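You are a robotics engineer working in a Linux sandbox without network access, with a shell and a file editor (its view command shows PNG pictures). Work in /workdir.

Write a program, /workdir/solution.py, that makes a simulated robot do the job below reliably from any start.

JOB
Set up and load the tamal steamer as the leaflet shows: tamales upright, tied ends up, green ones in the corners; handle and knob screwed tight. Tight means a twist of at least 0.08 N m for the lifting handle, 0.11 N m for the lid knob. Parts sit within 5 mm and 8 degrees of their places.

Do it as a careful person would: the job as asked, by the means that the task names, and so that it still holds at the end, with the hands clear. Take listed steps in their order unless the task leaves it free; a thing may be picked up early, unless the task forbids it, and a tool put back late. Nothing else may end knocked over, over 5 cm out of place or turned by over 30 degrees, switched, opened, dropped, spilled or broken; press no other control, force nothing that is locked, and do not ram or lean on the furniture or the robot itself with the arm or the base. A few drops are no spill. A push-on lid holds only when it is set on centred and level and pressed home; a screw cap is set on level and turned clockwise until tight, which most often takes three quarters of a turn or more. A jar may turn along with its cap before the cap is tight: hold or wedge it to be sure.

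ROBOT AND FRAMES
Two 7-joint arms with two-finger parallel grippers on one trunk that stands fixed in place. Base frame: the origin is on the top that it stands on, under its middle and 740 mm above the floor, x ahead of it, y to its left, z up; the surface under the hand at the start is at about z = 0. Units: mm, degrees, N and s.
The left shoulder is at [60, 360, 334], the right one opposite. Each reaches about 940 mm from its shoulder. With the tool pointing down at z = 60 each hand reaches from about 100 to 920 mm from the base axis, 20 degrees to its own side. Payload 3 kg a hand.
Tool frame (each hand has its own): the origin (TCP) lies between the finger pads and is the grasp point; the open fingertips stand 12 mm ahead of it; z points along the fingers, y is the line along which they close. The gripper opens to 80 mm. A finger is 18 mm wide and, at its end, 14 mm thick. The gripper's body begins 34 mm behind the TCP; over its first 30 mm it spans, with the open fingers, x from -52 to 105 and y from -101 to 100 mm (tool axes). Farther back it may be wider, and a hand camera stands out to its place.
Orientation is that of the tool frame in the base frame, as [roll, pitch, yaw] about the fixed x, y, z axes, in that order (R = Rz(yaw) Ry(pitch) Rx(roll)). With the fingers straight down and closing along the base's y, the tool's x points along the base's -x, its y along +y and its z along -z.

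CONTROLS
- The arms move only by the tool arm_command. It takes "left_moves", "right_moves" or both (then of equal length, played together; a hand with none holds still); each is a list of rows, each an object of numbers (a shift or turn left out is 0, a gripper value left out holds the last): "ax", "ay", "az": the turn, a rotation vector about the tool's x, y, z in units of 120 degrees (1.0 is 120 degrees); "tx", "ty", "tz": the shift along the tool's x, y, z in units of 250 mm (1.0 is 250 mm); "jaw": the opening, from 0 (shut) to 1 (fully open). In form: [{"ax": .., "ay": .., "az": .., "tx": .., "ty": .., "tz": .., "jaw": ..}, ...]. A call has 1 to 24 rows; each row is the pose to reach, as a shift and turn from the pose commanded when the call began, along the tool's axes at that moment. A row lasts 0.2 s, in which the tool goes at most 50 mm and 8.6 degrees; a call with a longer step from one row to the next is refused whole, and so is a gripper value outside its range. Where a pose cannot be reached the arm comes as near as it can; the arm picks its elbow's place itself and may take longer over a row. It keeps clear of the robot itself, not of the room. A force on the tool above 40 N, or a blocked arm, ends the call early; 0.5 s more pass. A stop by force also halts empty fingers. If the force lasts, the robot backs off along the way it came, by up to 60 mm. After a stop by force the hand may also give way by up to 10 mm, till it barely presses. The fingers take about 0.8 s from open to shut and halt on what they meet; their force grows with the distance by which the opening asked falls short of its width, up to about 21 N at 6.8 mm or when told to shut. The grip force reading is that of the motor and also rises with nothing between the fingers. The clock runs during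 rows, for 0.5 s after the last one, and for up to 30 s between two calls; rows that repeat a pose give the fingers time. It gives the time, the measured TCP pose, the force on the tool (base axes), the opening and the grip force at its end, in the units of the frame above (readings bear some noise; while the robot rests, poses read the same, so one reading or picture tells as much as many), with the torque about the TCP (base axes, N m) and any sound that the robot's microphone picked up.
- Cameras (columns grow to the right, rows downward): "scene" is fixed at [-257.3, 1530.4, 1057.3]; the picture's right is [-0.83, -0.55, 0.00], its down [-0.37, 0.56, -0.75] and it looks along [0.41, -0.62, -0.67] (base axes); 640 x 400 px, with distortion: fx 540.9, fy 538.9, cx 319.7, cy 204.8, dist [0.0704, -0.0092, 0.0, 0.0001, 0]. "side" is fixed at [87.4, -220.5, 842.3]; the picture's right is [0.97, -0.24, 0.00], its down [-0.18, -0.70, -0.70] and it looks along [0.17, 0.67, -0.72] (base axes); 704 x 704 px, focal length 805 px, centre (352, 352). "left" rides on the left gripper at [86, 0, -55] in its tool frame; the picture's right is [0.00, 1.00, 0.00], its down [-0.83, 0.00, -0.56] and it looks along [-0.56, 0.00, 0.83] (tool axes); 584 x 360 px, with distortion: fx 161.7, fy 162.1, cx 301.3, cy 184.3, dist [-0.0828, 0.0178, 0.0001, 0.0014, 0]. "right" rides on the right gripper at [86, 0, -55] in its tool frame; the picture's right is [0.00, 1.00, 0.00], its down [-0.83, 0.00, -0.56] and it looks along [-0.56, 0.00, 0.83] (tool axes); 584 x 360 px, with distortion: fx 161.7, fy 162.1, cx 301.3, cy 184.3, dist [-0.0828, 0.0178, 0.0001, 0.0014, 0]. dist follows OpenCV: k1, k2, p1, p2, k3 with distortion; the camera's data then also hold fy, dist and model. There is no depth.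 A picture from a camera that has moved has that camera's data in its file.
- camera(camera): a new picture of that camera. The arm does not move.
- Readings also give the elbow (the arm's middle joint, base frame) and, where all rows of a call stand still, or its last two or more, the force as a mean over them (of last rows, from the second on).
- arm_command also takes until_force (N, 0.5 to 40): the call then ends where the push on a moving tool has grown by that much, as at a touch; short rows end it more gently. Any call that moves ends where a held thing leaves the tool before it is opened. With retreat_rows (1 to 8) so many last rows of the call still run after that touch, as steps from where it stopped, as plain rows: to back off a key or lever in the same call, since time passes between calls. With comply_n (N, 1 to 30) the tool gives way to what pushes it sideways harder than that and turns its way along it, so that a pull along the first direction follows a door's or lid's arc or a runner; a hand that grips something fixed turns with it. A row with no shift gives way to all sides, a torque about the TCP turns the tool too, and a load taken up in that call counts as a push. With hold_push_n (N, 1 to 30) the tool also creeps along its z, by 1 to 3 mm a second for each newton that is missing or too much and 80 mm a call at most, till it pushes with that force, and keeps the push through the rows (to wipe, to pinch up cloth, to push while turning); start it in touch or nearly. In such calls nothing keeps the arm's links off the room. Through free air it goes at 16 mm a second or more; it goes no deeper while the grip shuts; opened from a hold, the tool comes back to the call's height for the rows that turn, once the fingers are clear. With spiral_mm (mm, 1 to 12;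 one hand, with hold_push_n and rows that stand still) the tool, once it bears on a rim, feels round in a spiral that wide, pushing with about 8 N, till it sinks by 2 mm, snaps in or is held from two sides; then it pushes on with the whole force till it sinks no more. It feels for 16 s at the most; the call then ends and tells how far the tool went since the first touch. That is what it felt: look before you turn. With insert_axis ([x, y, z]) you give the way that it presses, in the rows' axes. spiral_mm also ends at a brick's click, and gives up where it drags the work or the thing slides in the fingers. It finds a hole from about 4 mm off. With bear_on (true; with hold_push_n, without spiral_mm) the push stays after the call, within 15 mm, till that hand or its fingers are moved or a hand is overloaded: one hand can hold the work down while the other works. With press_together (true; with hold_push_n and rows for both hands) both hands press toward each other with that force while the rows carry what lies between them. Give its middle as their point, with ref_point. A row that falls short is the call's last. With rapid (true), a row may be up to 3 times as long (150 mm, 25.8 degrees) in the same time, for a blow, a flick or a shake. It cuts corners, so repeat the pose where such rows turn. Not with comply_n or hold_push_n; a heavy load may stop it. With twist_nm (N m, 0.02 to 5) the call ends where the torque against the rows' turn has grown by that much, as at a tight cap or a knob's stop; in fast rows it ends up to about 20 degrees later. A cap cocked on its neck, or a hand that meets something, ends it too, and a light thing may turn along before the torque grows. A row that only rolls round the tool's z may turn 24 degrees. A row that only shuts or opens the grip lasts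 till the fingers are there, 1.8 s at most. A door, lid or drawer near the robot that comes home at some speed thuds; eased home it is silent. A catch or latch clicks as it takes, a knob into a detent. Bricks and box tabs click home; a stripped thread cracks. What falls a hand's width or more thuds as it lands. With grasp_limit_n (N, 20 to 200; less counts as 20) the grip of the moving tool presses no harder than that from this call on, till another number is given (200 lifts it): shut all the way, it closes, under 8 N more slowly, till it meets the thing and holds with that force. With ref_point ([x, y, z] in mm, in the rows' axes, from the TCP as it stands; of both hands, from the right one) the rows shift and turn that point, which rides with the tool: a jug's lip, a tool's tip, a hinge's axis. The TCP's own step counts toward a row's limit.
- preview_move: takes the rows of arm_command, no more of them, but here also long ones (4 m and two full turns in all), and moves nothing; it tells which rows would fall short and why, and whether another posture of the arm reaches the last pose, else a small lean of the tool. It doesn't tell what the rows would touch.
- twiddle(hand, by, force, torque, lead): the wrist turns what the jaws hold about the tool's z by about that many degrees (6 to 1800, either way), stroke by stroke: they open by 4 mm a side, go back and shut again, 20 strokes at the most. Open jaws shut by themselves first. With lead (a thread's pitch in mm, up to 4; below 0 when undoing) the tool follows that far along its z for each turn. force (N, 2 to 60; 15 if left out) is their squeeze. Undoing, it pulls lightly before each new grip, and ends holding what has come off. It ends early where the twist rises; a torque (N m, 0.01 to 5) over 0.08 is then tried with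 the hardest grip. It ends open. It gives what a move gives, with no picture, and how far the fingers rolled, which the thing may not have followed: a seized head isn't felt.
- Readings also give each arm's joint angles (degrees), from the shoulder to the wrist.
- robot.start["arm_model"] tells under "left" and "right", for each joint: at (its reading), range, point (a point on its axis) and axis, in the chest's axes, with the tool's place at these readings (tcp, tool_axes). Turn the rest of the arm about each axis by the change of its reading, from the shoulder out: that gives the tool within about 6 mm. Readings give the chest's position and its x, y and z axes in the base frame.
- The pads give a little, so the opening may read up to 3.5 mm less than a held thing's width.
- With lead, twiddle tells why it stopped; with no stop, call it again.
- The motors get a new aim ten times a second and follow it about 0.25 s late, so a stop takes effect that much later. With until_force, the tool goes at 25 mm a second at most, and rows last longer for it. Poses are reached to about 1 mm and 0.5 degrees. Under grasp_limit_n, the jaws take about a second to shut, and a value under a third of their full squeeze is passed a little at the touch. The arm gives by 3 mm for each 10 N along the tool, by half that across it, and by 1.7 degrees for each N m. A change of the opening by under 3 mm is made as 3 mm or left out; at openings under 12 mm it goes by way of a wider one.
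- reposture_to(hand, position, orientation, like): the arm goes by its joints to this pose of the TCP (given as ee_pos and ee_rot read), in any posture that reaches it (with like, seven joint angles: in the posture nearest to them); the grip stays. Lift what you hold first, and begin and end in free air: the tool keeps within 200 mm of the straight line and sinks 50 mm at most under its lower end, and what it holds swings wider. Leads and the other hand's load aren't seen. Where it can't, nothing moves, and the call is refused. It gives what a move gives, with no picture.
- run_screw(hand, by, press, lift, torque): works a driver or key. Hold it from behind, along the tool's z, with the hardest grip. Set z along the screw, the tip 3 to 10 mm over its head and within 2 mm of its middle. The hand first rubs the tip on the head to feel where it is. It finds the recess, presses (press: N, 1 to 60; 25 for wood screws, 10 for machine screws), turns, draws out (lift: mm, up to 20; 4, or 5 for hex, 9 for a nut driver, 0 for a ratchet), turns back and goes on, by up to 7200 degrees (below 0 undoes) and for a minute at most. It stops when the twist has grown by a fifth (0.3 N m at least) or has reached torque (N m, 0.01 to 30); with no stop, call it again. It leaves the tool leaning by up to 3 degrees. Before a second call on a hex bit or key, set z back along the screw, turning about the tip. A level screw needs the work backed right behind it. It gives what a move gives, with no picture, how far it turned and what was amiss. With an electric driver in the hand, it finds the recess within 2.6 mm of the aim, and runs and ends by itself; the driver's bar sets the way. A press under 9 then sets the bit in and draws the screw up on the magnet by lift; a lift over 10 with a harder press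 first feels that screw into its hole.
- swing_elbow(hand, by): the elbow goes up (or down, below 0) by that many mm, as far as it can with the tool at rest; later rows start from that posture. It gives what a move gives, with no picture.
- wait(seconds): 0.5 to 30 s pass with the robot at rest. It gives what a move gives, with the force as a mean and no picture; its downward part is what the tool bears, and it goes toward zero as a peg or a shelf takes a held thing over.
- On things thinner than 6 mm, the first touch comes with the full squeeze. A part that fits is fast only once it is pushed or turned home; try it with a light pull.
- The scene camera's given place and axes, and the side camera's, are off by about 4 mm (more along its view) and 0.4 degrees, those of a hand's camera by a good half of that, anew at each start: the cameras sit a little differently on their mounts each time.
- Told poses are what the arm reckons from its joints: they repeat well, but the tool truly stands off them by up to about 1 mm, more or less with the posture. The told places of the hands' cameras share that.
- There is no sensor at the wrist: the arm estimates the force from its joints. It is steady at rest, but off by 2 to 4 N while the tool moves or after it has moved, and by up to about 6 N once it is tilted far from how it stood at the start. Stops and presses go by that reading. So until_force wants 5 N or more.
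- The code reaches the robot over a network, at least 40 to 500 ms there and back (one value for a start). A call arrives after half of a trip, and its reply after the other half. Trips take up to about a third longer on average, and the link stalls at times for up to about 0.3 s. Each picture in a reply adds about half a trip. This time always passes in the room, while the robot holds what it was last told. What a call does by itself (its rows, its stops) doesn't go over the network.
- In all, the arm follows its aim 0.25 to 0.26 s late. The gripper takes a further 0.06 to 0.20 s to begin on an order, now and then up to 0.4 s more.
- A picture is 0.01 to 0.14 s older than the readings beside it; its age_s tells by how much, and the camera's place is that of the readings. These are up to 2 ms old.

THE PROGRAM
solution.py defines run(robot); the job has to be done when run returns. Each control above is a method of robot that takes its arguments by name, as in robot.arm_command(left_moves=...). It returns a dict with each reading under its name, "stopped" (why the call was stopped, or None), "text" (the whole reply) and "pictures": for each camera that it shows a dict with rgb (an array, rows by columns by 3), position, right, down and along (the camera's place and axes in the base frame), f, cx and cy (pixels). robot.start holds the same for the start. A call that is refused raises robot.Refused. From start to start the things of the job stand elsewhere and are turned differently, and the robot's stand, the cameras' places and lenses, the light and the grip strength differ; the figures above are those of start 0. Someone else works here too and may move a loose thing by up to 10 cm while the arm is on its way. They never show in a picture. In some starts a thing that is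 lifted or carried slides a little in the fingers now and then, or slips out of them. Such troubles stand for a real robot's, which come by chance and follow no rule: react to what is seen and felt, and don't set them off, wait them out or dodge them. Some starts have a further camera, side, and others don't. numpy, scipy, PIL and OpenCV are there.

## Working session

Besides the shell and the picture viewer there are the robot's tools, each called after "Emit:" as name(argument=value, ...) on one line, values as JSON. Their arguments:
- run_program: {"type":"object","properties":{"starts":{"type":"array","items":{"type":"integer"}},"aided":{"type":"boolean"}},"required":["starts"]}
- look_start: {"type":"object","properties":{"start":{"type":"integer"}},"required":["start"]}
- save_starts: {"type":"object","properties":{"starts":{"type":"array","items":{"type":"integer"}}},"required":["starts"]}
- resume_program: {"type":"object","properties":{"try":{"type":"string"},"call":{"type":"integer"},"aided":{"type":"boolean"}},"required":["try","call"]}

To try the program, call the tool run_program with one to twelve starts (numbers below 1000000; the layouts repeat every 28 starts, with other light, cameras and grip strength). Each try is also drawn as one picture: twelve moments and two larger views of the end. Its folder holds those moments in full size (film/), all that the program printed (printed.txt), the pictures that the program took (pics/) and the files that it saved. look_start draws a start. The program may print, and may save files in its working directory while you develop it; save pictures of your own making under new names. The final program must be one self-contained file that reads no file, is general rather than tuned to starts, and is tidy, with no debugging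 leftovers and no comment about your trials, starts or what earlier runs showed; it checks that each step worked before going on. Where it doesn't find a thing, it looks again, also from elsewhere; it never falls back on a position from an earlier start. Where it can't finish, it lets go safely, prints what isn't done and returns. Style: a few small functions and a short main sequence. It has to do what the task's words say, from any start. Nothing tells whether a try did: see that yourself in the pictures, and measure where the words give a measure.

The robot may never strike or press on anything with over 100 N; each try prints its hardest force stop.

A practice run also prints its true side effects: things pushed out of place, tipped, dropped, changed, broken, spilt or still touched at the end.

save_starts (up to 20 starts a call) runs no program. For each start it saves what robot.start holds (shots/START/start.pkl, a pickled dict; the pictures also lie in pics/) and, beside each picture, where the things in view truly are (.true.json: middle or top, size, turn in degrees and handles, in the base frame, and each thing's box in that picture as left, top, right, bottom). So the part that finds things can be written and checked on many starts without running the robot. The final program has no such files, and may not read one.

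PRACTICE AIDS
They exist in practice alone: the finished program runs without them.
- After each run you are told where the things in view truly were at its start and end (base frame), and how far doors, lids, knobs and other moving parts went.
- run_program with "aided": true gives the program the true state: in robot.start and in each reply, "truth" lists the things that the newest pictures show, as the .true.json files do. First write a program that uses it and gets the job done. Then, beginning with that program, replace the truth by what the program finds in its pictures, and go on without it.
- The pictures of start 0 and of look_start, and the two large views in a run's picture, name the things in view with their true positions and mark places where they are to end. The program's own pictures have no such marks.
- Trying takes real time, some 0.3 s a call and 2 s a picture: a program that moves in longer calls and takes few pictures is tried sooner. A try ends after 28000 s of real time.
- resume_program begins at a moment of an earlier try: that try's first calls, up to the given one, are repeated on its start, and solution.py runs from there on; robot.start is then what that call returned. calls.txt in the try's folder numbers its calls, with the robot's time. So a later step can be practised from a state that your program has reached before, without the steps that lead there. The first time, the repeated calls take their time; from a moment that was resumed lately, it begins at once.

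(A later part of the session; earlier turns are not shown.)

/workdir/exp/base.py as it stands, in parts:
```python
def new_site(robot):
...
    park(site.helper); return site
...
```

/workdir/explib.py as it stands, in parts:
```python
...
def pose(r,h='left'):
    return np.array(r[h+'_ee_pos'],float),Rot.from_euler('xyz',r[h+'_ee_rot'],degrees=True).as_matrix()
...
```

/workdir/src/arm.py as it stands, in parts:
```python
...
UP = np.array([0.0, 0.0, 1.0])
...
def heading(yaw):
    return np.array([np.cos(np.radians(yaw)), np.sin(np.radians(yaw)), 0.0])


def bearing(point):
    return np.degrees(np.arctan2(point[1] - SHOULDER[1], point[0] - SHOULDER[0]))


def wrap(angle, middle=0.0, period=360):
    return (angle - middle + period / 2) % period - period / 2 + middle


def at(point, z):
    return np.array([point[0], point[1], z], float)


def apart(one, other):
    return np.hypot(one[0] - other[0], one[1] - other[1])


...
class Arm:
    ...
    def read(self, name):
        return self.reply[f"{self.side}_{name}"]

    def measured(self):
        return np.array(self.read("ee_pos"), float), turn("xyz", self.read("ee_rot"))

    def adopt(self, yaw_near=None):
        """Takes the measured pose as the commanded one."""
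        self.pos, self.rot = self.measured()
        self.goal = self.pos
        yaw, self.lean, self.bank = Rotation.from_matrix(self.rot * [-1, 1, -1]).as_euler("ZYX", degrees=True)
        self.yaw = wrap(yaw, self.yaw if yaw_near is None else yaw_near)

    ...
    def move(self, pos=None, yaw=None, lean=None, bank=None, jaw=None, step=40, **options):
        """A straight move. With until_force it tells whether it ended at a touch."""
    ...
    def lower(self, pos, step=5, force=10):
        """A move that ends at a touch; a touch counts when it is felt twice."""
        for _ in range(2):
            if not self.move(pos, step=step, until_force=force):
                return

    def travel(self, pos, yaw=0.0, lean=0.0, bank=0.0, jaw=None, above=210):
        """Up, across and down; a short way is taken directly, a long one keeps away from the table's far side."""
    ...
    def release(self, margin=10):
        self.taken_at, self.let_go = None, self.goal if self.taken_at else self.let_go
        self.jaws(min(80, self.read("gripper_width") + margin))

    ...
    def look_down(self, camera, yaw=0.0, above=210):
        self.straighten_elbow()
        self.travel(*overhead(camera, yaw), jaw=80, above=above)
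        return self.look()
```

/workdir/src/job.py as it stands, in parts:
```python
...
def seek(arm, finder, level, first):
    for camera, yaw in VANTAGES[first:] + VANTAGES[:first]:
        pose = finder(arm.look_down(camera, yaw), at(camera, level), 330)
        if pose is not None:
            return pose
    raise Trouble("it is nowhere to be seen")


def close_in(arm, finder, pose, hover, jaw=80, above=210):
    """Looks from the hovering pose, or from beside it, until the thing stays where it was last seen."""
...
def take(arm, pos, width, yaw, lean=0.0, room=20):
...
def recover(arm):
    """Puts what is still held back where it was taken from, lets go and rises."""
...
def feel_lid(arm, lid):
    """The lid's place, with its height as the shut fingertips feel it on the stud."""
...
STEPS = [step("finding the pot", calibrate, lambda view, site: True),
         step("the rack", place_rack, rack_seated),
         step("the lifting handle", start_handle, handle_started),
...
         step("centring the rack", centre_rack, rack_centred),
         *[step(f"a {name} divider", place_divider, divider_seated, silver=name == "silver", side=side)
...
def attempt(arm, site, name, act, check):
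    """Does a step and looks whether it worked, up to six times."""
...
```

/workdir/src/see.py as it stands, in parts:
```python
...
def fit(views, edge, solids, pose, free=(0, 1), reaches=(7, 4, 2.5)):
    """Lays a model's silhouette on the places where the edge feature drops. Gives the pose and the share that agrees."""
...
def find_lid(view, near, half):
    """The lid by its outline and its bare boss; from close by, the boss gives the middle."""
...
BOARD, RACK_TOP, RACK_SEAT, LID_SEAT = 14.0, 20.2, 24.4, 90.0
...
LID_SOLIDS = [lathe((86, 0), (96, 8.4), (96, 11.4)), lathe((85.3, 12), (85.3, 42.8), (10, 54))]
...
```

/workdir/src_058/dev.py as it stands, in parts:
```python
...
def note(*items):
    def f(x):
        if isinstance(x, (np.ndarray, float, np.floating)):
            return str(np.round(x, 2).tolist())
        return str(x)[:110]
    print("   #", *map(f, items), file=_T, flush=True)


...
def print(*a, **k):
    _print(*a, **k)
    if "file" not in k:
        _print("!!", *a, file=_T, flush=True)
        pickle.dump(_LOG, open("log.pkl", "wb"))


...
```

```bash
cd /workdir && sed -n 361,710p src/job.py
```

```text
    handle = find_upright(arm, site, find_handle, STRAY_HANDLE, 0)
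    handle = close_in(arm, find_handle, handle, lambda pose: (at(pose, 115), bearing(pose) + 20), 50)
    site.socket = handle if site.socket is None else site.socket
    take(arm, at(handle, 68), 23.3, arm.yaw)
    thread_on(arm, at(site.rack, 120), 23.3)


def handle_started(view, site):
    """The handle's head hides the rack's hub and is much darker than the rack round it."""
    if not rack_seated(view, site):
        return False
    head, rack = (np.median(view.values(view.g, at(site.rack, z) + circle(radius, 0))) for radius, z in [(7, 118), (35, RACK_SEAT)])
    note("head", head / rack)
    return head < 0.45 * rack


def tighten_handle(arm, site):
    """The handle is tight when it drags the rack round although that is pressed onto the pot's floor."""
    centre, yaw = at(site.rack, 112), bearing(site.rack) + 90
    arm.travel(centre, yaw, jaw=40)
    for _ in range(8):
        stroke(arm, centre, yaw, 23.3, False)
        rack = rack_pose(arm.look(), site.rack, 12)
        note("rack", rack)
        if rack is not None:
            site.rack, turned = rack, abs(wrap(rack[3] - site.rack[3], 0, 180))
            if turned > 25:
                site.home.add("handle")
                return


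def centre_rack(arm, site):
    if apart(site.rack, site.pot) > 1.5:
        take(arm, at(site.rack, 112), 23.3, wrap(np.degrees(np.arctan2(*(site.pot - site.rack)[1::-1])) + 90, bearing(site.pot), 180))
        arm.move(at(site.pot, 113), step=2)
        arm.release()


def rack_centred(view, site):
    return handle_started(view, site) and apart(site.rack, site.pot) < 2.5


def take_divider(arm, site, silver, side):
    """Takes it by its top edge, from the stand or from where it fell. Gives how far from its middle it is held."""
    site.dividers.pop((silver, side), None)
    slot = divider_slot(site, silver, side)
    edge = find_top_edge(arm.look_down(at(slot, 218), slot[3]), slot, silver)
    note("plate", edge)
    if edge is None:
        hand_over(arm, site, silver)
        arm.taken_at = (at(slot, 66) + 36 * heading(slot[3]), slot[3], 0)
        return 36
    gap = {station: apart(edge[:3] + station * heading(edge[3]), site.pot) for station in (36, 58, -58)}
    station = 36 if gap[36] > 140 else max(gap, key=gap.get)
    take(arm, at(edge, 66) + station * heading(edge[3]), 2.6, edge[3], room=10)
    return station


def place_divider(arm, site, silver, side):
    station, place = take_divider(arm, site, silver, side), divider_place(site, silver, side)
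    seat(arm, at(place, 84.5) + abs(station) * heading(place[3]), place[3] - 180 * (station < 0), 88, 12, AROUND, step=4)
    arm.release(7)
    site.dividers[silver, side] = upright(place)


def upright(edge):
    return np.r_[edge - [0, 0, 27, 0], 0, 90]


def divider_slot(site, silver, side):
    return np.r_[placed(np.array([0, 17 * side - 68 * silver, 60.0]), site.stand), site.stand[3]]


def divider_place(site, silver, side):
    yaw = site.pot[3] + 90 * silver
    return np.r_[at(site.pot, 78.4) + side * 23.5 * heading(yaw + 90), yaw]


def divider_seated(view, site, silver, side):
    """Both ends of its top edge show as a bright or red line against the pot's wall, where they belong."""
    feature, shares = view.g if silver else view.r - view.g, []
    for end in [(-70, -50), (50, 70)]:
        strip = view.values(feature, placed(box(end, (-6, 6), (0, 0), 1.01).reshape(13, -1, 3), divider_place(site, silver, side)))
        shares.append(np.mean(strip[4:9].max(0) - np.maximum(strip[0], strip[-1]) > 0.04))
    note("ridge", np.array(shares))
    return min(shares) > 0.6


# Tamales

def tuft(pose):
    """The grasp point at the tied end, high enough for the fingertips to clear what the tamal lies on."""
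    point = placed(np.array([41.0, 0, 0]), pose)
    return at(point, max(point[2] + 2, 17 + BOARD * (point[2] > 22)))


def way_to_grip(heights, pose):
    """The tool's yaw and lean for a tamal's tuft: an upright one as it was put down, a lying one best from beyond."""
    ways = [(flip + angle, 30) for angle in (0, 90, 45, -45) for flip in (0, 180)] if stands(pose) else WAYS
    ways = [(wrap(pose[3] + angle, bearing(pose) - 45), lean) for angle, lean in ways]
    return next((way for way in ways if has_room(heights, tuft(pose), way, 38)), None)


def way_to_nudge(site, pose, others):
    """How one fingertip swings an end of a lying tamal toward the free board: the tool's start and stop, yaw and lean."""
    options, before, after = [], relief(site, [(TAMAL_ROOM, pose), *others]), relief(site, others)
    for end in (1, -1):
        side = np.sign((pose[:3] + 42 * end * heading(pose[3]) - site.row[:3]) @ heading(pose[3] + 90))
        swung = pose[3] - 38 * end * side
        result = np.r_[pose[:3] + 20 * end * (heading(swung) - heading(pose[3])), swung, 0, 0]
        yaws = bearing(pose) - 45 + np.arange(-140, 141, 4)
        for fold, gap, lean, yaw, finger in product((320, 304), (45, 35, 29), (30, 38, 45, 15, 0), yaws, (47, -47)):
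            start, stop = (placed(np.array([along * end, across * side, 12]), pose[:4]) - finger * heading(yaw + 90)
                           for along, across in [(42, gap), (28, -18)])
            if has_room(before, start, (yaw, lean), 80, fold) and has_room(after, stop, (yaw, lean), 80, fold):
                options.append((way_to_grip(after, result) is None, -end, start, stop, yaw, lean))
                break
    if not options:
        raise Trouble("the hand has no room at the tamal")
    return min(options)[2:]


def nudge(arm, start, stop, yaw, lean):
    arm.travel(start + 40 * UP, yaw, lean, jaw=80, above=150)
    arm.lower(start)
    arm.move(stop, step=5, until_force=10)
    arm.move(arm.goal + 0.1 * (start - stop))
    arm.rise(150)


def pinch(arm, pose, yaw, lean, colour):
    """Takes a tamal by its tuft. A banana leaf bears only about half of the grip's force, so its width is felt out."""
    arm.travel(tuft(pose) + 25 * UP, yaw, lean, jaw=38, above=140)
    arm.reach_round(tuft(pose), slack=8)
    squeeze, width = max(2.3, 72 / arm.strength), 20 if colour is green else 16
    for _ in range(3):
        opening, width = width - squeeze, arm.jaws(width - squeeze, limit=20)
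        note("pinch", opening, width, arm.read("grip_force"))
        if opening + 0.6 * squeeze < width < 25:
            return arm.hold()
        arm.jaws(28)
    raise Trouble("the grip missed")


def stand_up(arm, site, pose, colour):
    """Stands the tamal in the fingers on the bare spot. After an awkward grip it is only laid where the first one lay."""
    arm.move(at(arm.goal, 118), step=15)
    if arm.lean < 25 or abs(wrap(arm.yaw - pose[3])) > 90:
        arm.move(at(site.lane, 118), wrap(arm.yaw - pose[3] + site.lane[3], -100))
        arm.lower(at(tuft(site.lane), 33), step=8)
    else:
        arm.move(at(site.spot, 118), -90)
        arm.move(lean=-30)
        arm.move(lean=max(plumb_lean(arm.look(), colour), -56))
        note("plumb", arm.lean)
        arm.move(at(site.spot, 100))
        arm.lower(at(site.spot, 88), step=2, force=6)
    arm.release(20)
    arm.rise(140)


def loose_tamales(view, near, half, colour, site):
    return [pose for pose in find_tamales(view, near, half, colour) if apart(pose, site.pot) > 110] or None


def choose_spot(site, row):
    """A bare spot beyond the end of the row of tamales, where the hand keeps clear of the leaflet."""
    site.row, site.lane = np.median(row, 0), min(row, key=lambda pose: pose[1])
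    site.spot = np.array([max(site.row[0] + 115, 525), site.lane[1] - 75, 0])
    if site.leaflet is not None:
        site.spot[1] = min(site.spot[1], site.leaflet[1] - 165)


def survey(arm, pose, colour):
    """A tamal's exact pose from two pictures, and the other tamales around it."""
    def hover(pose):
        x, y = pose[:2]
        return (np.array([np.clip(x + 40, 300, max(500, x + 20)), y, 140]), 0, 30) if x < 545 else (np.array([min(x, 640), y - 40, 140]), -90, 30)

    pose, first = close_in(arm, partial(find_tamal, colour=colour), pose, hover, above=140), arm.view
    arm.move(arm.goal - 70 * heading(arm.yaw + 90))
    pose = refine_tamal([first, arm.look()], pose)
    note("survey", pose)
    others = [other for kind in (green, corn) for other in find_tamales(first, pose, 120, kind)]
    return pose, [(TAMAL_ROOM, other) for other in others if apart(other, pose) > 25]


def take_upright_tamal(arm, site, colour):
    """Ends with a tamal of that colour hanging in the fingers; a lying one is first stood up."""
    pose = None
    for _ in range(8):
        if pose is None:
            found = seek(arm, partial(loose_tamales, colour=colour, site=site), BOARD, 1)
            if site.spot is None:
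                choose_spot(site, found)
            pose = min(found, key=lambda pose: (not stands(pose), apart(pose, site.spot)))
        pose, others = survey(arm, pose, colour)
        way = way_to_grip(relief(site, others), pose)
        note("way", way, len(others))
        if way is None:
            nudge(arm, *way_to_nudge(site, pose, others))
            continue
        pinch(arm, pose, *way, colour)
        if stands(pose):
            return
        stand_up(arm, site, pose, colour)
        pose = arm.goal - [40, 0, 0]
    raise Trouble("no tamal could be stood up")


def load_tamal(arm, site, colour, cell, axis):
    take_upright_tamal(arm, site, colour)
    place = placed(np.array([*cell, RACK_SEAT + 91.5]), site.pot)
    yaw = wrap(site.pot[3] + axis, bearing(place), 180)
    arm.move(at(arm.goal, 150), step=15)
    arm.move(at(site.pot, 150) + (at(arm.goal, 0) - at(site.pot, 0)) * min(1, 190 / apart(arm.goal, site.pot)))
    arm.travel(at(place, 228), yaw, 30, above=228)
    seat(arm, place, yaw, 112, 20, AROUND[:9], 30, step=5)
    arm.release(10)


def tamal_loaded(view, site, colour, cell, axis):
    top = placed(circle(6, RACK_SEAT + 96) + [*cell, 0], site.pot)
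    note("tuft", view.values(colour(view), top).mean())
    return view.values(colour(view), top).mean() > 0.5


# Lid and knob

def feel_lid(arm, lid):
    """The lid's place, with its height as the shut fingertips feel it on the stud."""
    arm.travel(at(lid, LID_SEAT + 105))
    arm.jaws(0)
    arm.lower(at(lid, LID_SEAT + 72), step=3, force=6)
    note("felt", arm.goal[2] - 80.3)
    return at(lid, arm.goal[2] - 80.3)


def hook_lid(arm, pot, overshoot):
    """Dips one side of the lid's skirt into the pot, centres it by pushing that side against the wall, and levels it."""
    def tool(aside, high, bank):
        return at(pot, 98.6 + high) + [0, aside - 91, 0] + turn("x", bank) @ [0, 91, 62.9]

    arm.travel(tool(7, 32, 8), bank=8)
    arm.lower(tool(7, 2, 8), step=4, force=6)
    arm.move(tool(-overshoot, 2, 8), step=2)
    arm.move(tool(-overshoot, 2, 0), bank=0, step=2)
    arm.lower(tool(-overshoot, -4, 0), step=2, force=6)


def place_lid(arm, site):
    lid, site.lid = find_upright(arm, site, find_lid, STRAY_LID, 0) if site.lid is None else site.lid, None
    lid = close_in(arm, find_lid, lid, lambda pose: (pose[:3] + 125 * UP, 0), 60)
    take(arm, (feel_lid(arm, lid) if lid[2] > 0 else lid[:3]) + 71.5 * UP, 5.2, 0)
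    hook_lid(arm, site.pot, 4 + 2 * site.tries)
    arm.release(16)
    site.lid = at(arm.goal, LID_SEAT)
    if abs(feel_lid(arm, site.lid)[2] - LID_SEAT) < 2.7:
        site.home.add("lid")


def lid_seated(view, site):
    site.lid = find_lid(view, at(site.pot, LID_SEAT), 30)
    note("lid", site.lid)
    return site.lid is not None and "lid" in site.home


def take_knob(arm, site, knob):
    """Takes it from above where there is room for that, and else with the wrist tipped away from the arm."""
    heights, ways = relief(site), [(bearing(knob) + angle, lean) for lean in (0, 25) for angle in (20, -10, 50, -40, 80, -70, -100)]
    way = next((way for way in ways if has_room(heights, at(knob, 24), way, 70)), ways[7])
    knob = close_in(arm, find_knob, knob, lambda pose: (at(pose, 80), *way), 70)
    take(arm, at(knob, 24), 32.5, *way)


def start_knob(arm, site):
    take_knob(arm, site, find_upright(arm, site, find_knob, STRAY_KNOB, 2))
    if arm.lean > 10:
        seat(arm, at(site.bare, 24), bearing(site.bare) + 20, 25, 12, lean=arm.lean)
        arm.release(16)
        take_knob(arm, site, at(site.bare, 0))
    thread_on(arm, at(site.lid, 182), 32.5)


def knob_started(view, site):
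    site.knob = next(iter(find_all(view, FITTED_KNOB, at(site.lid, LID_SEAT + 59), 20)), None)
    note("knob", site.knob)
    return site.knob is not None and apart(site.knob, site.lid) < 5


def tighten_knob(arm, site):
    centre, yaw = at(site.knob, 173.5), bearing(site.knob) + 90
    arm.travel(centre, yaw, jaw=50)
    if any(stroke(arm, centre, yaw, 32.5, True) > 0.16 for _ in range(8)):
        site.home.add("knob")


# The sequence

def step(name, act, check, **details):
    return name, partial(act, **details), partial(check, **details)


STEPS = [step("finding the pot", calibrate, lambda view, site: True),
         step("the rack", place_rack, rack_seated),
         step("the lifting handle", start_handle, handle_started),
         step("tightening the handle", tighten_handle, lambda view, site: handle_started(view, site) and "handle" in site.home),
         step("centring the rack", centre_rack, rack_centred),
         *[step(f"a {name} divider", place_divider, divider_seated, silver=name == "silver", side=side)
           for name in ("silver", "red") for side in (-1, 1)],
         *[step("a green tamal", load_tamal, tamal_loaded, colour=green, cell=(x, y), axis=0) for y in (45.5, -45.5) for x in (-45.5, 45.5)],
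         *[step("a corn tamal", load_tamal, tamal_loaded, colour=corn, cell=48 * heading(axis)[:2], axis=axis) for axis in (180, 90, -90, 0)],
         step("the lid", place_lid, lid_seated),
         step("the knob", start_knob, knob_started),
         step("tightening the knob", tighten_knob, lambda view, site: knob_started(view, site) and "knob" in site.home)]


def attempt(arm, site, name, act, check):
    """Does a step and looks whether it worked, up to six times."""
    for site.tries in range(6):
        try:
            try:
                act(arm, site)
            except Exception as trouble:
                print(f"Trouble with {name}: {trouble}.")
                note(traceback.format_exc()[-110:] * (not isinstance(trouble, Trouble)))
                recover(arm)
            if site.dividers is not None and check(inspect(arm, site), site):
                return True
        except Exception as trouble:
            print(f"Trouble after {name}: {trouble}.")
    return False


def run(robot):
    arm = Arm(robot, "left")
    site = SimpleNamespace(helper=Arm(robot, "right"), pot=None, leaflet=None, socket=None, stand=None, spot=None, lid=None,
                           dividers=None, home=set())
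    park(site.helper)
    for number, details in enumerate(STEPS):
        if not attempt(arm, site, *details):
            print("Not done:", ", ".join(name for name, *_ in STEPS[number:]))
            return
    print("The steamer is set up and loaded.")
```

```bash
cd /workdir && cat src/dev.py; cat build.py; cat exp/base.py; cat exp/e20.py; cat exp/e21.py; cat sm.sh ev.sh tw.sh
```

```text
# ---- development hook ----
import pickle, traceback
_LOG = []
_T = open("trace.txt", "w")
_ARM = []


def note(*items):
    def f(x):
        if isinstance(x, (np.ndarray, float, np.floating)):
            return str(np.round(x, 2).tolist())
        return str(x)[:110]
    print("   #", *map(f, items), file=_T, flush=True)


_look, _send, _attempt, _run = Arm.look, Arm.send, attempt, run


def _dev_look(self):
    r = self.robot.camera(camera=self.side)
    c = r["pictures"][self.side]
    ok, jpg = cv2.imencode(".png", np.asarray(c["rgb"]))
    _LOG.append(dict(tag=traceback.extract_stack()[-2].name, step=_ARM[-1] if _ARM else "", pic={k: v for k, v in c.items() if k != "rgb"}, png=jpg, truth=r.get("truth"),
                     pos=self.read("ee_pos"), rot=self.read("ee_rot"), width=self.read("gripper_width"), mount=self.mount, table=self.table))
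    print("   look", len(_LOG) - 1, file=_T, flush=True)
    self.view = View(c, self.measured(), self.read("gripper_width"), self.mount, self.table)
    return self.view


def _dev_send(self, rows, **options):
    try:
        return _send(self, rows, **options)
    finally:
        r = self.reply
        extra = [l[:110] for l in r["text"].split("\n") if l.strip() and not l.startswith(("left", "right", "chest", "clock", "stops so far"))]
        names = "<".join([f.name for f in traceback.extract_stack()[-2:-7:-1] if f.name not in ("move", "attempt", "run", "rise")][:2])
        j = lambda v: ",".join(map(str, v))
        print(f"{r['clock']:.0f} {self.side[0]} {names} n{len(rows)}", j(self.read("ee_pos")), f"y{wrap(self.read('ee_rot')[2]+180):.0f} l{-self.read('ee_rot')[1]:.0f}", "F", j(self.read("force")), "T", self.read("torque")[2],
              "w", self.read("gripper_width"), self.read("grip_force"), "q", j([round(q) for q in self.read("joint angles")]), *extra, file=_T, flush=True)


def attempt(arm, site, name, act, check):
    _ARM.append(name)
    print("==", name, {k: getattr(v, "__name__", v) for k, v in act.keywords.items()}, file=_T, flush=True)
    return _attempt(arm, site, name, act, check)


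_print = print


def print(*a, **k):
    _print(*a, **k)
    if "file" not in k:
        _print("!!", *a, file=_T, flush=True)
        pickle.dump(_LOG, open("log.pkl", "wb"))


def run(robot):
    try:
        _run(robot)
    finally:
        pickle.dump(_LOG, open("log.pkl", "wb"))


Arm.look, Arm.send = _dev_look, _dev_send
import sys,re
parts=[open(f'/workdir/src/{n}.py').read().strip('\n') for n in ('arm','see','job')]
text='\n\n\n'.join(parts)+'\n'
if sys.argv[1:2]==['final']:
    text=''.join(l for l in text.splitlines(True) if not l.strip().startswith('note('))
else:
    text+=open('/workdir/src/dev.py').read()+'\n'+'\n'.join(sys.argv[1:])+'\n'
open('/workdir/solution.py','w').write(text)
compile(text,'solution.py','exec');print(len(text.splitlines()),'lines')
def new_site(robot):
    site = SimpleNamespace(helper=Arm(robot, "right"), pot=None, leaflet=None, socket=None, stand=None, spot=None, lid=None, dividers=None, home=set())
    park(site.helper); return site
def drop_once(rng, rise=0.4, hi=0.9):
    plain, f, early = Arm.send, rng.uniform(0, hi), rng.uniform() < rise
    def send(self, rows, **o):
        if self.taken_at and len(rows) > 2 and (early or self.goal[2] > 200):
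            Arm.send = plain
            k = len(rows) - 2 if early else int(f * len(rows))
            rows[k]["jaw"] = min(1, (self.read("gripper_width") + 12) / 80)
            plain(self, rows[:k + 2], **o); self.adopt(); self.taken_at = None; self.let_go = self.goal
            raise Trouble("let go on purpose")
        return plain(self, rows, **o)
    Arm.send = send
def seed(robot):
    return np.random.default_rng(int(abs(robot.start["pictures"]["scene"]["position"][0]) * 100))
def drop_at(rng, phase):
    plain = Arm.send; count = [0]
    def send(self, rows, **o):
        if self.taken_at and len(rows) > 3 and self.side == "left":
            count[0] += 1
            if count[0] > phase:
                Arm.send = plain
                k = int(rng.uniform(0.1, 0.8) * len(rows))
                rows[k]["jaw"] = min(1, (self.read("gripper_width") + 10) / 80)
                plain(self, rows[:k + 3], **o); self.adopt(); self.taken_at = None; self.let_go = self.goal
                raise Trouble(f"let go on purpose {phase}")
        return plain(self, rows, **o)
    Arm.send = send
    return plain
def _run(robot):
    arm = Arm(robot, "left"); site = new_site(robot); rng = seed(robot)
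    drops = list(rng.choice(range(9, 17), 3, replace=False))
    for k, d in enumerate(STEPS):
        plain = drop_at(rng, int(rng.choice([1, 2, 4, 5, 5, 6, 6, 7]))) if k in drops else Arm.send
        if not attempt(arm, site, *d): print("FAILED", k); break
        Arm.send = plain
def slide_lid(arm, pot):
    arm.travel(at(pot, 190) + [0, 4, 0], above=190 if arm.goal[2] > 150 else 210)
    arm.lower(at(arm.goal, 160), step=3, force=6); z0 = arm.goal[2]
    arm.release(19)
    arm.move(at(pot, 165.5), step=3)
    arm.move(at(pot, 165.5) - [0, 9.5 + 4, 0], step=1.5); f = arm.read("force")
    arm.move(at(pot, 165.5), step=3)
    return z0, f
def _run(robot):
    arm = Arm(robot, "left"); arm.adopt(90)
    arm.mount, arm.table = np.array([0.965, -1.467, -1.554, 0.419, -0.095, -0.032]), np.array([199.0, 192.0, 167.0])
    pot = np.array([355.27, 553.68, 0.0])
    lid = close_in(arm, find_lid, seek(arm, find_lid, 0, 0), lambda pose: (at(pose, 125), 0), 60)[:3]
    for k, (r, a) in enumerate([(0, 0), (2.5, 0), (2.5, 90), (2.5, 180), (2.5, 270), (3, 45), (3, 225), (3, 135), (3, 315), (4, 0), (4, 180), (0, 0)]):
        take(arm, lid + 71.5 * UP, 5.2, 0)
        z0, f = slide_lid(arm, pot + r * heading(a))
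        top = feel_lid(arm, pot)
        seen = find_lid(arm.look_down(at(pot, 330), 90), at(pot, LID_SEAT), 30)
        print(r, a, "touch", round(z0, 1), f, "felt", round(top[2], 1), "lid", (seen[:3] - pot).round(1)[:2])
        lid = at(close_in(arm, find_lid, seen, lambda pose: (pose[:3] + 125 * UP, 0), 60), top[2])
#!/bin/bash
# sm.sh RUN : troubles with context
for d in /workdir/runs/$(printf %03d $1)_start*; do echo "--- $(basename $d)"; grep -B${2:-1} '^!! [TN][ro]' $d/trace.txt | grep -v "^--" | sed 's/the commanded pose.*//; s/(left hand)//; s/the force on the tool changed by as much as was asked/touch/' | cut -c1-190; grep "passed its limit" $d/trace.txt | cut -c1-110; done
#!/bin/bash
# ev.sh RUN : recovery events
for d in /workdir/runs/$(printf %03d $1)_start${2:-*}; do echo "--- $(basename $d)"; grep -E '^!! [TNF]|# (stray|pick|lay)|leant|passed its limit' $d/trace.txt | sed 's/\.[0-9]*\([],]\)/\1/g' | cut -c1-${W:-130}; done
#!/bin/bash
# tw.sh RUN_START 'awk condition on step counter n / line' : very compact trace
f=$(ls -d /workdir/runs/$(printf %03d ${1%_*})_start${1#*_})/trace.txt
awk -v a=$2 -v b=$3 '/^[0-9]/{t=$1} t>=a && t<=b' $f | grep -v -E "twist_felt|^   # $" | sed 's/the commanded pose.*//; s/(left hand)//; s/the force on the tool changed by as much as was asked/touch/; s/stopped in row/@/; s/ T [-0-9.]*//; s/<[a-z_]*//; s/\([0-9]\)\.[0-9]*\([],]\)/\1\2/g' | if [ -z "$Q" ]; then sed 's/ q [-0-9,]*//' | grep -v " travel "; else cat; fi | cut -c1-${W:-130}
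```

```bash
cd /workdir && cat exp/e19.py; cat ed.py; cat > exp/e22.py <<'EOF'
def lid_dip(arm, lid):
    view = arm.look_down(at(lid, 300), 0)
    boss = find_lid(view, at(lid, LID_SEAT), 30)
    return boss[:3], boss[:3] - fit([view], dim, LID_SOLIDS, boss)[0][:3]
def ease(arm, stud, dip, by):
    way = dip / np.linalg.norm(dip)
    yaw = wrap(np.degrees(np.arctan2(way[1], way[0])) + 90, bearing(stud) - 20, 180)
    arm.travel(at(stud, 195), yaw, jaw=25, above=195)
    arm.lower(at(stud, 166))
    arm.move(at(stud, 166) + (10 + by) * way, step=1.5); f = arm.read("force")
    arm.move(at(stud, 166), step=5)
    return f
def _run(robot):
    arm = Arm(robot, "left"); arm.adopt(90)
    arm.mount, arm.table = np.array([0.965, -1.467, -1.554, 0.419, -0.095, -0.032]), np.array([199.0, 192.0, 167.0])
    pot = np.array([355.27, 553.68, 0.0])
    pot = close_in(arm, find_pot, pot, lambda pose: (at(pose, 215), 0))[:3]
    print("pot", pot.round(2))
    lid = close_in(arm, find_lid, seek(arm, find_lid, 0, 0), lambda pose: (at(pose, 125), 0), 60)[:3]
    for k, (r, a) in enumerate([(0, 0), (3, 0), (3, 90), (3, 180), (3, 270), (2, 45), (2, 225), (5, 135), (5, 315), (4, 20), (4, 200), (0, 0)]):
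        take(arm, lid + 71.5 * UP, 5.2, 0)
        arm.travel(at(pot, 190) + r * heading(a), above=190 if arm.goal[2] > 150 else 210)
        arm.lower(at(arm.goal, 160), step=3, force=6); z0 = arm.goal[2]
        arm.release(20)
        print(r, a, "touch", round(z0, 1))
        for n in range(4):
            top = feel_lid(arm, pot)
            stud, dip = lid_dip(arm, pot)
            print("   felt", round(top[2], 1), "stud", (stud - pot).round(1)[:2], "dip", dip.round(1)[:2])
            if top[2] < 92.7 or n == 3: break
            print("   push", ease(arm, stud, dip, 5))
        lid = at(close_in(arm, find_lid, stud, lambda pose: (pose[:3] + 125 * UP, 0), 60), top[2])
        print("   near", (lid - pot).round(1)[:2])
        if top[2] < 92.7 and apart(lid, pot) > 1: pot = at(lid, 0) + (pot - at(lid, 0)) / apart(lid, pot)
EOF
python3 build.py "$(cat exp/base.py exp/e22.py)"
```

```text
def stud_top(arm, pos):
    arm.travel(at(pos, 186), 0, jaw=0, above=186)
    arm.lower(at(pos, 160), step=3, force=6)
    z = arm.goal[2]; arm.rise(200); return z
def hook(arm, pot):
    def tool(aside, high, bank):
        return at(pot, 98.6 + high) + [0, aside - 91, 0] + turn("x", bank) @ [0, 91, 62.9]
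    arm.travel(tool(7, 32, 8), 0, 0, 8, above=arm.goal[2] if arm.goal[2] > 150 else 210)
    arm.lower(tool(7, 2, 8), step=4, force=6); z0 = arm.goal[2] - tool(7, 2, 8)[2]
    arm.move(tool(-3, 2, 8), step=2); f = arm.read("force")
    arm.move(tool(-3, 2, 0), bank=0, step=2)
    arm.lower(tool(-3, -4, 0), step=2, force=6)
    return z0, f
def _run(robot):
    arm = Arm(robot, "left"); site = new_site(robot); rng = seed(robot)
    for k in (0, 1): attempt(arm, site, *STEPS[k])
    lid = close_in(arm, find_lid, seek(arm, find_lid, 0, 0), lambda pose: (at(pose, 125), 0), 60)
    z = 71.5
    for k, (r, a) in enumerate([(0, 0), (2.5, 0), (2.5, 90), (4, 180), (3.5, 270), (4, 45), (4, 225), (5, 135), (4, 315), (5, 0)]):
        take(arm, at(lid, z), 5.2, 0)
        arm.rise(190)
        z0, f = hook(arm, site.pot[:3] + r * heading(a)); p1 = arm.goal[2]
        arm.release(16); arm.rise(200)
        top = stud_top(arm, site.pot)
        view = arm.look_down(at(site.pot, 330), 90)
        lid = find_lid(view, at(site.pot, LID_SEAT), 30)
        print(r, a, "touch", round(z0, 1), f, "after", round(p1, 1), "top", top, "lid", (lid - site.pot).round(1)[:2])
        z = top - 8.5
        if top < 172: site.pot[:2] = lid[:2]
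def sub(path, pairs):
    s=open(path).read()
    for a,b in pairs:
        assert s.count(a)==1,(a,s.count(a))
        s=s.replace(a,b)
    open(path,'w').write(s)
def between(path,a,b,new):
    s=open(path).read();i=s.index(a);j=s.index(b,i)
    open(path,'w').write(s[:i]+new+s[j:])
A,S,J='src/arm.py','src/see.py','src/job.py'
1558 lines
```

Emit:
resume_program(try="063_start3", call=715)

```text
start 3: the program crashed; ended at 1647 s after 408 calls; force stops 0; side effects: ts leaf0 broken; ts leaf1 broken; ts lid is still touched; picture: runs/065_start3/film.png
truly, at the start (base frame, mm): tamal steamer pot middle [356.0, 555.0, 49.0], turned -88.0 degrees; steaming rack middle [220.0, 939.0, 25.0], turned -105.0 degrees; silver divider middle [340.0, 734.0, 33.0], turned 0.0 degrees; red divider middle [340.0, 802.0, 33.0], turned 0.0 degrees; silver divider middle [340.0, 700.0, 33.0], turned 0.0 degrees; red divider middle [340.0, 768.0, 33.0], turned 0.0 degrees; banana-leaf tamal middle [409.0, 369.0, 28.0], turned -95.0 degrees; banana-leaf tamal middle [407.0, 304.0, 28.0], turned -90.0 degrees; banana-leaf tamal middle [405.0, 231.0, 28.0], turned -93.0 degrees; banana-leaf tamal middle [403.0, 165.0, 28.0], turned -88.0 degrees; corn-husk tamal middle [274.0, 378.0, 28.0], turned -89.0 degrees; corn-husk tamal middle [272.0, 304.0, 28.0], turned -94.0 degrees; corn-husk tamal middle [270.0, 237.0, 28.0], turned -91.0 degrees; corn-husk tamal middle [268.0, 163.0, 28.0], turned -96.0 degrees; domed steamer lid middle [449.0, 933.0, 34.0], turned -95.0 degrees; lifting handle middle [195.0, 780.0, 39.0], turned -90.0 degrees
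truly, at the end (base frame, mm): tamal steamer pot middle [367.0, 545.0, 49.0], turned -88.0 degrees; silver divider middle [344.0, 544.0, 51.0], turned 92.0 degrees; red divider middle [366.0, 569.0, 51.0], turned 2.0 degrees; silver divider middle [391.0, 546.0, 51.0], turned 92.0 degrees; red divider middle [368.0, 521.0, 51.0], turned 2.0 degrees; banana-leaf tamal middle [408.0, 504.0, 74.0], turned -89.0 degrees; banana-leaf tamal middle [319.0, 498.0, 73.0], turned -61.0 degrees; banana-leaf tamal middle [408.0, 589.0, 73.0], turned -89.0 degrees; banana-leaf tamal middle [319.0, 585.0, 73.0], turned -88.0 degrees; corn-husk tamal middle [413.0, 547.0, 73.0], turned -88.0 degrees; corn-husk tamal middle [366.0, 495.0, 73.0], turned 2.0 degrees; corn-husk tamal middle [364.0, 590.0, 73.0], turned 2.0 degrees; corn-husk tamal middle [317.0, 544.0, 73.0], turned -88.0 degrees; domed steamer lid middle [362.0, 549.0, 129.0], turned -104.0 degrees; lifting handle middle [367.0, 545.0, 81.0], turned -101.0 degrees; lid knob middle [125.0, 696.0, 14.0], turned -61.0 degrees
ar [-0.3 -0.7]
3 0 touch 168.3
   felt 95.8 stud [ 2.4 -0.9] dip [-5.3  0.8]
   push [6.5, -0.1, 1.3]
   felt 95.6 stud [ 2.6 -0.8] dip [-4.4  1.2]
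   push [6.7, -0.7, 1.7]
   felt 95.1 stud [ 1.5 -0.4] dip [-4.9  1.6]
   push [5.5, -4.4, 1.1]
   felt 95.1 stud [ 0.7 -0.3] dip [-5.1  1.6]
   near [ 3.8 -0.2]
3 90 touch 167.2
   felt 95.0 stud [-1.9  0.2] dip [-3.  -1.8]
   push [6.7, 3.6, 1.7]
   felt 90.1 stud [-3.2 -1.2] dip [-0.4 -0.3]
   near [-3.8 -1.1]
3 180 touch 162.3
   felt 90.1 stud [-0.9 -0.4] dip [-0.7 -0.1]
   near [-1.2 -0.3]
3 270 touch 168.6
   felt 95.4 stud [ 1.8 -1.2] dip [-0.8  3. ]
   push [1.5, -0.6, -0.3]
   felt 90.0 stud [0.2 1.9] dip [-0.5 -0.2]
   near [0.1 2.3]
2 45 touch 166.2
   felt 94.6 stud [ 2.2 -0.2] dip [-3.3 -1.2]
   push [5.5, 2.1, -1.0]
   felt 90.0 stud [-0.5 -1.4] dip [-0.5 -0.2]
   near [-1.  -1.2]
2 225 touch 168.0
   felt 94.6 stud [ 0.8 -0.5] dip [-1.   2.6]
   push [2.2, -5.3, 0.5]
   felt 90.2 stud [0.4 1. ] dip [-0.5 -0.2]
   near [-0.3  1.3]
5 135 touch 168.9
   felt 96.1 stud [-0.6  1.1] dip [ 2.7 -2.5]
   push [-4.8, 5.3, 1.1]
   felt 95.3 stud [ 6.7 -5.2] dip [ 3.  -1.6]
   push [-7.8, 4.6, -0.7]
   felt 95.4 stud [ 8.6 -6.4] dip [ 2.9 -1.8]
   push [-7.5, 4.5, 1.0]
   felt 95.1 stud [10.5 -7.7] dip [ 2.8 -1.5]
   near [14.3 -7.6]
5 315 touch 169.5
   felt 96.2 stud [ 7.8 -7.7] dip [ 6.1 -2.6]
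   push [-6.4, 5.4, 3.2]
   felt 95.2 stud [ 9.3 -8.2] dip [ 5.4 -1.4]
   push [-7.6, 1.6, 4.2]
   felt 94.7 stud [ 9.9 -8.3] dip [ 5.4 -1.5]
   push [-8.9, 0.2, 5.0]
   felt 95.4 stud [ 9.2 -8.5] dip [ 5.7 -1.3]
   near [12.5 -8.1]
4 20 touch 170.0
   felt 97.9 stud [ 1.8 -0.5] dip [ 0.2 -0.7]
   push [-0.3, 1.5, -1.1]
   felt 94.6 stud [10.1 -7.3] dip [ 4.8 -3.8]
   push [-6.6, 5.5, 4.6]
   felt 85.9 stud [10.9 -7. ] dip [ 4.3 -3.7]
   near [14.5 -6.9]
Traceback (most recent call last):
  File "solution.py", line 1502, in run
    _run(robot)
    ~~~~^^^^^^^
  File "solution.py", line 1545, in _run
    take(arm, lid + 71.5 * UP, 5.2, 0)
    ~~~~^^^^^^^^^^^^^^^^^^^^^^^^^^^^^^
  File "solution.py", line 800, in take
    arm.reach_round(pos)
    ~~~~~~~~~~~~~~~^^^^^
  File "solution.py", line 197, in reach_round
    raise Trouble("the fingers met something")
<run_path>.Trouble: the fingers met something
```

```bash
cd /workdir && head -12 runs/065_start3/printed.txt; ./tw.sh 65_3 0 9999 | sed -n 20,75p
```

```text
pot [356.32 553.47   0.  ]
0 0 touch 160.0
   felt 90.0 stud [ 0.  -0.9] dip [-0.6 -0.1]
   near [-0.3 -0.7]
3 0 touch 168.3
   felt 95.8 stud [ 2.4 -0.9] dip [-5.3  0.8]
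   push [6.5, -0.1, 1.3]
   felt 95.6 stud [ 2.6 -0.8] dip [-4.4  1.2]
   push [6.7, -0.7, 1.7]
   felt 95.1 stud [ 1.5 -0.4] dip [-4.9  1.6]
   push [5.5, -4.4, 1.1]
   felt 95.1 stud [ 0.7 -0.3] dip [-5.1  1.6]
   # close [355, 552, 90, 0]
!!    near [-0.3 -0]
1150 l jaws n1 356,552,215.0 y-0 l-0 F 0,0,-1.7 w 25.7 0.0
1152 l lower n5 355,553,161.7 y0 l-0 F 0,1,0.7 w 25.7 0.1
1154 l jaws n1 355,553,161.7 y0 l-0 F 0,0,0.7 w 5.0 37.8
1157 l lower n10 359,553,168.3 y0 l0 F -0,0,-2.9 w 5.0 38.5 @ 9 : touch; 
1158 l lower n3 359,553,168.3 y0 l0 F -0,2,-1.3 w 5.0 37.6 @ 2 : touch; 
1159 l jaws n1 359,553,168.3 y0 l0 F -0,2,0.0 w 25.0 0.1
!! 3 0 touch 168.3
1161 l jaws n1 356,553,194.5 y0 l-0 F -0,1,-0.6 w 0.0 29.5
1163 l lower n11 356,553,176.1 y0 l-0 F 0,0,1.1 w 0.0 28.9 @ 8 : touch; 
1164 l lower n5 356,553,176.1 y0 l-0 F -0,0,1.4 w 0.0 29.2 @ 2 : touch; 
   # felt 95.8
   look 5
!!    felt 95.8 stud [ 2.4 -0] dip [-5.3  0]
1172 l lower n6 358,552,165.9 y81 l-0 F -0,1,0.7 w 25.6 0.1
1175 l ease n11 346,555,167.6 y81 l-0 F 6,-0,1.3 w 26.5 3.5
1176 l ease n4 357,552,165.1 y81 l-0 F -0,1,-0.6 w 25.6 0.1
!!    push [6, -0, 1]
1182 l jaws n1 356,553,194.4 y0 l0 F 0,-0,0.6 w 0.0 29.8
1185 l lower n11 356,553,175.9 y0 l0 F -0,0,0.3 w 0.0 29.6 @ 8 : touch; 
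1186 l lower n5 356,553,175.9 y0 l0 F -0,0,1.2 w 0.0 29.7 @ 2 : touch; 
   # felt 95.6
   look 6
!!    felt 95.6 stud [ 2.6 -0] dip [-4.4  1]
1194 l lower n6 358,552,166.0 y74 l-0 F 0,0,1.5 w 25.4 0.0
1196 l ease n10 346,557,167.2 y74 l-0 F 6,-0,1.7 w 26.4 3.2
1197 l ease n3 357,552,165.6 y74 l0 F -0,1,-1.2 w 25.4 0.1
!!    push [6, -0, 1]
1203 l jaws n1 356,553,194.7 y0 l0 F -0,0,-0.7 w 0.0 26.5
1205 l lower n11 356,553,175.4 y0 l0 F -0,1,1.8 w 0.0 26.1 @ 8 : touch; 
1206 l lower n5 356,553,175.4 y0 l0 F -0,0,1.8 w 0.0 26.6 @ 2 : touch; 
   # felt 95.1
   look 7
!!    felt 95.1 stud [ 1.5 -0] dip [-4.9  1]
1214 l lower n6 358,553,166.0 y71 l-0 F -0,0,0.6 w 24.8 0.1
1217 l ease n11 345,557,167.8 y72 l0 F 5,-4,1.1 w 25.5 3.2
1218 l ease n4 357,553,165.7 y72 l0 F -1,1,0.3 w 24.8 0.1
!!    push [5, -4, 1]
1224 l jaws n1 356,553,194.8 y0 l0 F -0,1,0.3 w 0.0 29.4
1226 l lower n11 356,553,175.4 y0 l0 F -0,0,0.9 w 0.0 29.3 @ 9 : touch; 
1227 l lower n5 356,553,175.4 y0 l0 F 0,0,0.1 w 0.0 29.6 @ 2 : touch; 
   # felt 95.1
   look 8
!!    felt 95.1 stud [ 0.7 -0] dip [-5.1  1]
   look 9
   # close [360, 553, 90, 0]
!!    near [ 3.8 -0]
1235 l jaws n1 356,553,215.1 y0 l-0 F 0,0,0.1 w 25.0 0.0
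1237 l lower n5 360,552,166.3 y0 l0 F -1,0,0.0 w 25.0 0.1
1238 l jaws n1 360,553,166.8 y0 l-0 F -0,3,0.1 w 5.0 37.9
1242 l lower n10 356,556,167.9 y0 l0 F -0,0,-2.5 w 5.1 37.7 @ 10 : touch; 
1243 l lower n3 356,555,167.2 y0 l0 F -1,-0,-2.3 w 5.1 38.0 @ 3 : touch; 
1244 l jaws n1 356,556,167.2 y0 l0 F -1,0,0.2 w 25.1 0.0
!! 3 90 touch 167.2
1246 l jaws n1 356,554,195.2 y0 l-0 F 0,1,-1.7 w 0.0 28.7
```

```bash
cd /workdir && ls shots | head -3; ls shots/0 shots/0/pics | head -20; python3 -c "
import json,glob
f=glob.glob('shots/0/pics/*left.true.json')+glob.glob('shots/0/pics/*scene.true.json');print(open(f[-1]).read()[:700])"; grep -l truth exp/*.py | head -20; grep -n truth exp/e1[0-9].py | head -5
```

```text
0
1
10
shots/0:
pics
start.pkl

shots/0/pics:
000_left.json
000_left.png
000_left.true.json
000_right.json
000_right.png
000_right.true.json
000_scene.json
000_scene.png
000_scene.true.json
000_side.json
000_side.png
000_side.true.json
{"time_s": 0.0, "things": [{"name": "tamal steamer pot", "centre": [358.0, 552.0, 49.0], "size": [189.0, 247.0, 98.0], "yaw": -101.0, "tilt": 0, "foot_top_z": [0.0, 98.0], "box": [290, 165, 363, 233]}, {"name": "steaming rack", "centre": [178.0, 944.0, 25.0], "size": [153.0, 149.0, 50.0], "yaw": -111.0, "tilt": 0, "foot_top_z": [0.0, 50.0], "box": [263, 304, 330, 362]}, {"name": "silver divider", "centre": [340.0, 734.0, 33.0], "size": [169.0, 3.0, 54.0], "yaw": 0.0, "tilt": 0, "foot_top_z": [6.0, 60.0], "box": [267, 224, 320, 263]}, {"name": "red divider", "centre": [340.0, 802.0, 33.0], "size": [152.0, 3.0, 54.0], "yaw": 0.0, "tilt": 0, "foot_top_z": [6.0, 60.0], "box": [254, 239, 302, 279
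exp/e1.py
exp/e10.py
exp/e11.py
exp/e12.py
exp/e2.py
exp/e3.py
exp/e4.py
exp/e5.py
exp/e6.py
exp/e7.py
exp/e8.py
exp/e9.py
exp/e10.py:5:    def greens(): return sorted([t for t in _LOG[-1]['truth'] if 'banana' in t['name']], key=lambda t: t['centre'][1])
exp/e11.py:6:        print(cam, [ {k:v for k,v in t.items() if k!='box'} for t in r["truth"] if "silver" in t["name"] or "pot" in t["name"]])
exp/e12.py:6:    T = _LOG[-1]['truth']
exp/e12.py:7:    arm.look_down((290, 680, 340), 0); T = T + _LOG[-1]['truth']
exp/e12.py:19:        print(name, round(h), [(t['centre'], t['yaw'], t['tilt']) for t in _LOG[-1]['truth'] if name in t['name']], file=f, flush=True)
```

```bash
cd /workdir && cat > exp/e23.py <<'EOF'
def _run(robot):
    arm = Arm(robot, "left"); site = new_site(robot)
    for k in (0, 1): attempt(arm, site, *STEPS[k])
    lid = seek(arm, find_lid, 0, 0); old = site.pot; out = []
    for dx, dy in [(0, 0), (1.2, 0), (-1.2, 0), (0, 1.2), (0, -1.2), (2.2, 0), (-2.2, 0), (0, 2.2), (0, -2.2), (0, 0)]:
        pot = close_in(arm, find_pot, site.pot, lambda pose: (at(pose, 215), 0))
        if not out: print("near-inspect", (pot - old).round(1)[:2])
        lid = close_in(arm, find_lid, lid, lambda pose: (at(pose, 125), 0), 60)
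        take(arm, at(lid, 71.5), 5.2, 0)
        aim = at(pot, 160) + [dx, dy, 0]
        arm.travel(aim + 30 * UP)
        arm.move(aim + 16 * UP, step=4); t0 = np.array(arm.read("torque")); off = arm.measured()[0] - arm.goal
        arm.lower(aim, step=2, force=6)
        out.append(f"{dx},{dy}:{'OK' if arm.goal[2] < 164 else 'x'}")
        note("trial", dx, dy, arm.goal[2], off, np.array(arm.read("torque")) - t0, pot)
        arm.move(aim + 30 * UP, step=4)
        recover(arm)
    print(*out)
EOF
python3 build.py "$(cat exp/base.py exp/e23.py)"
```

```text
1542 lines
```

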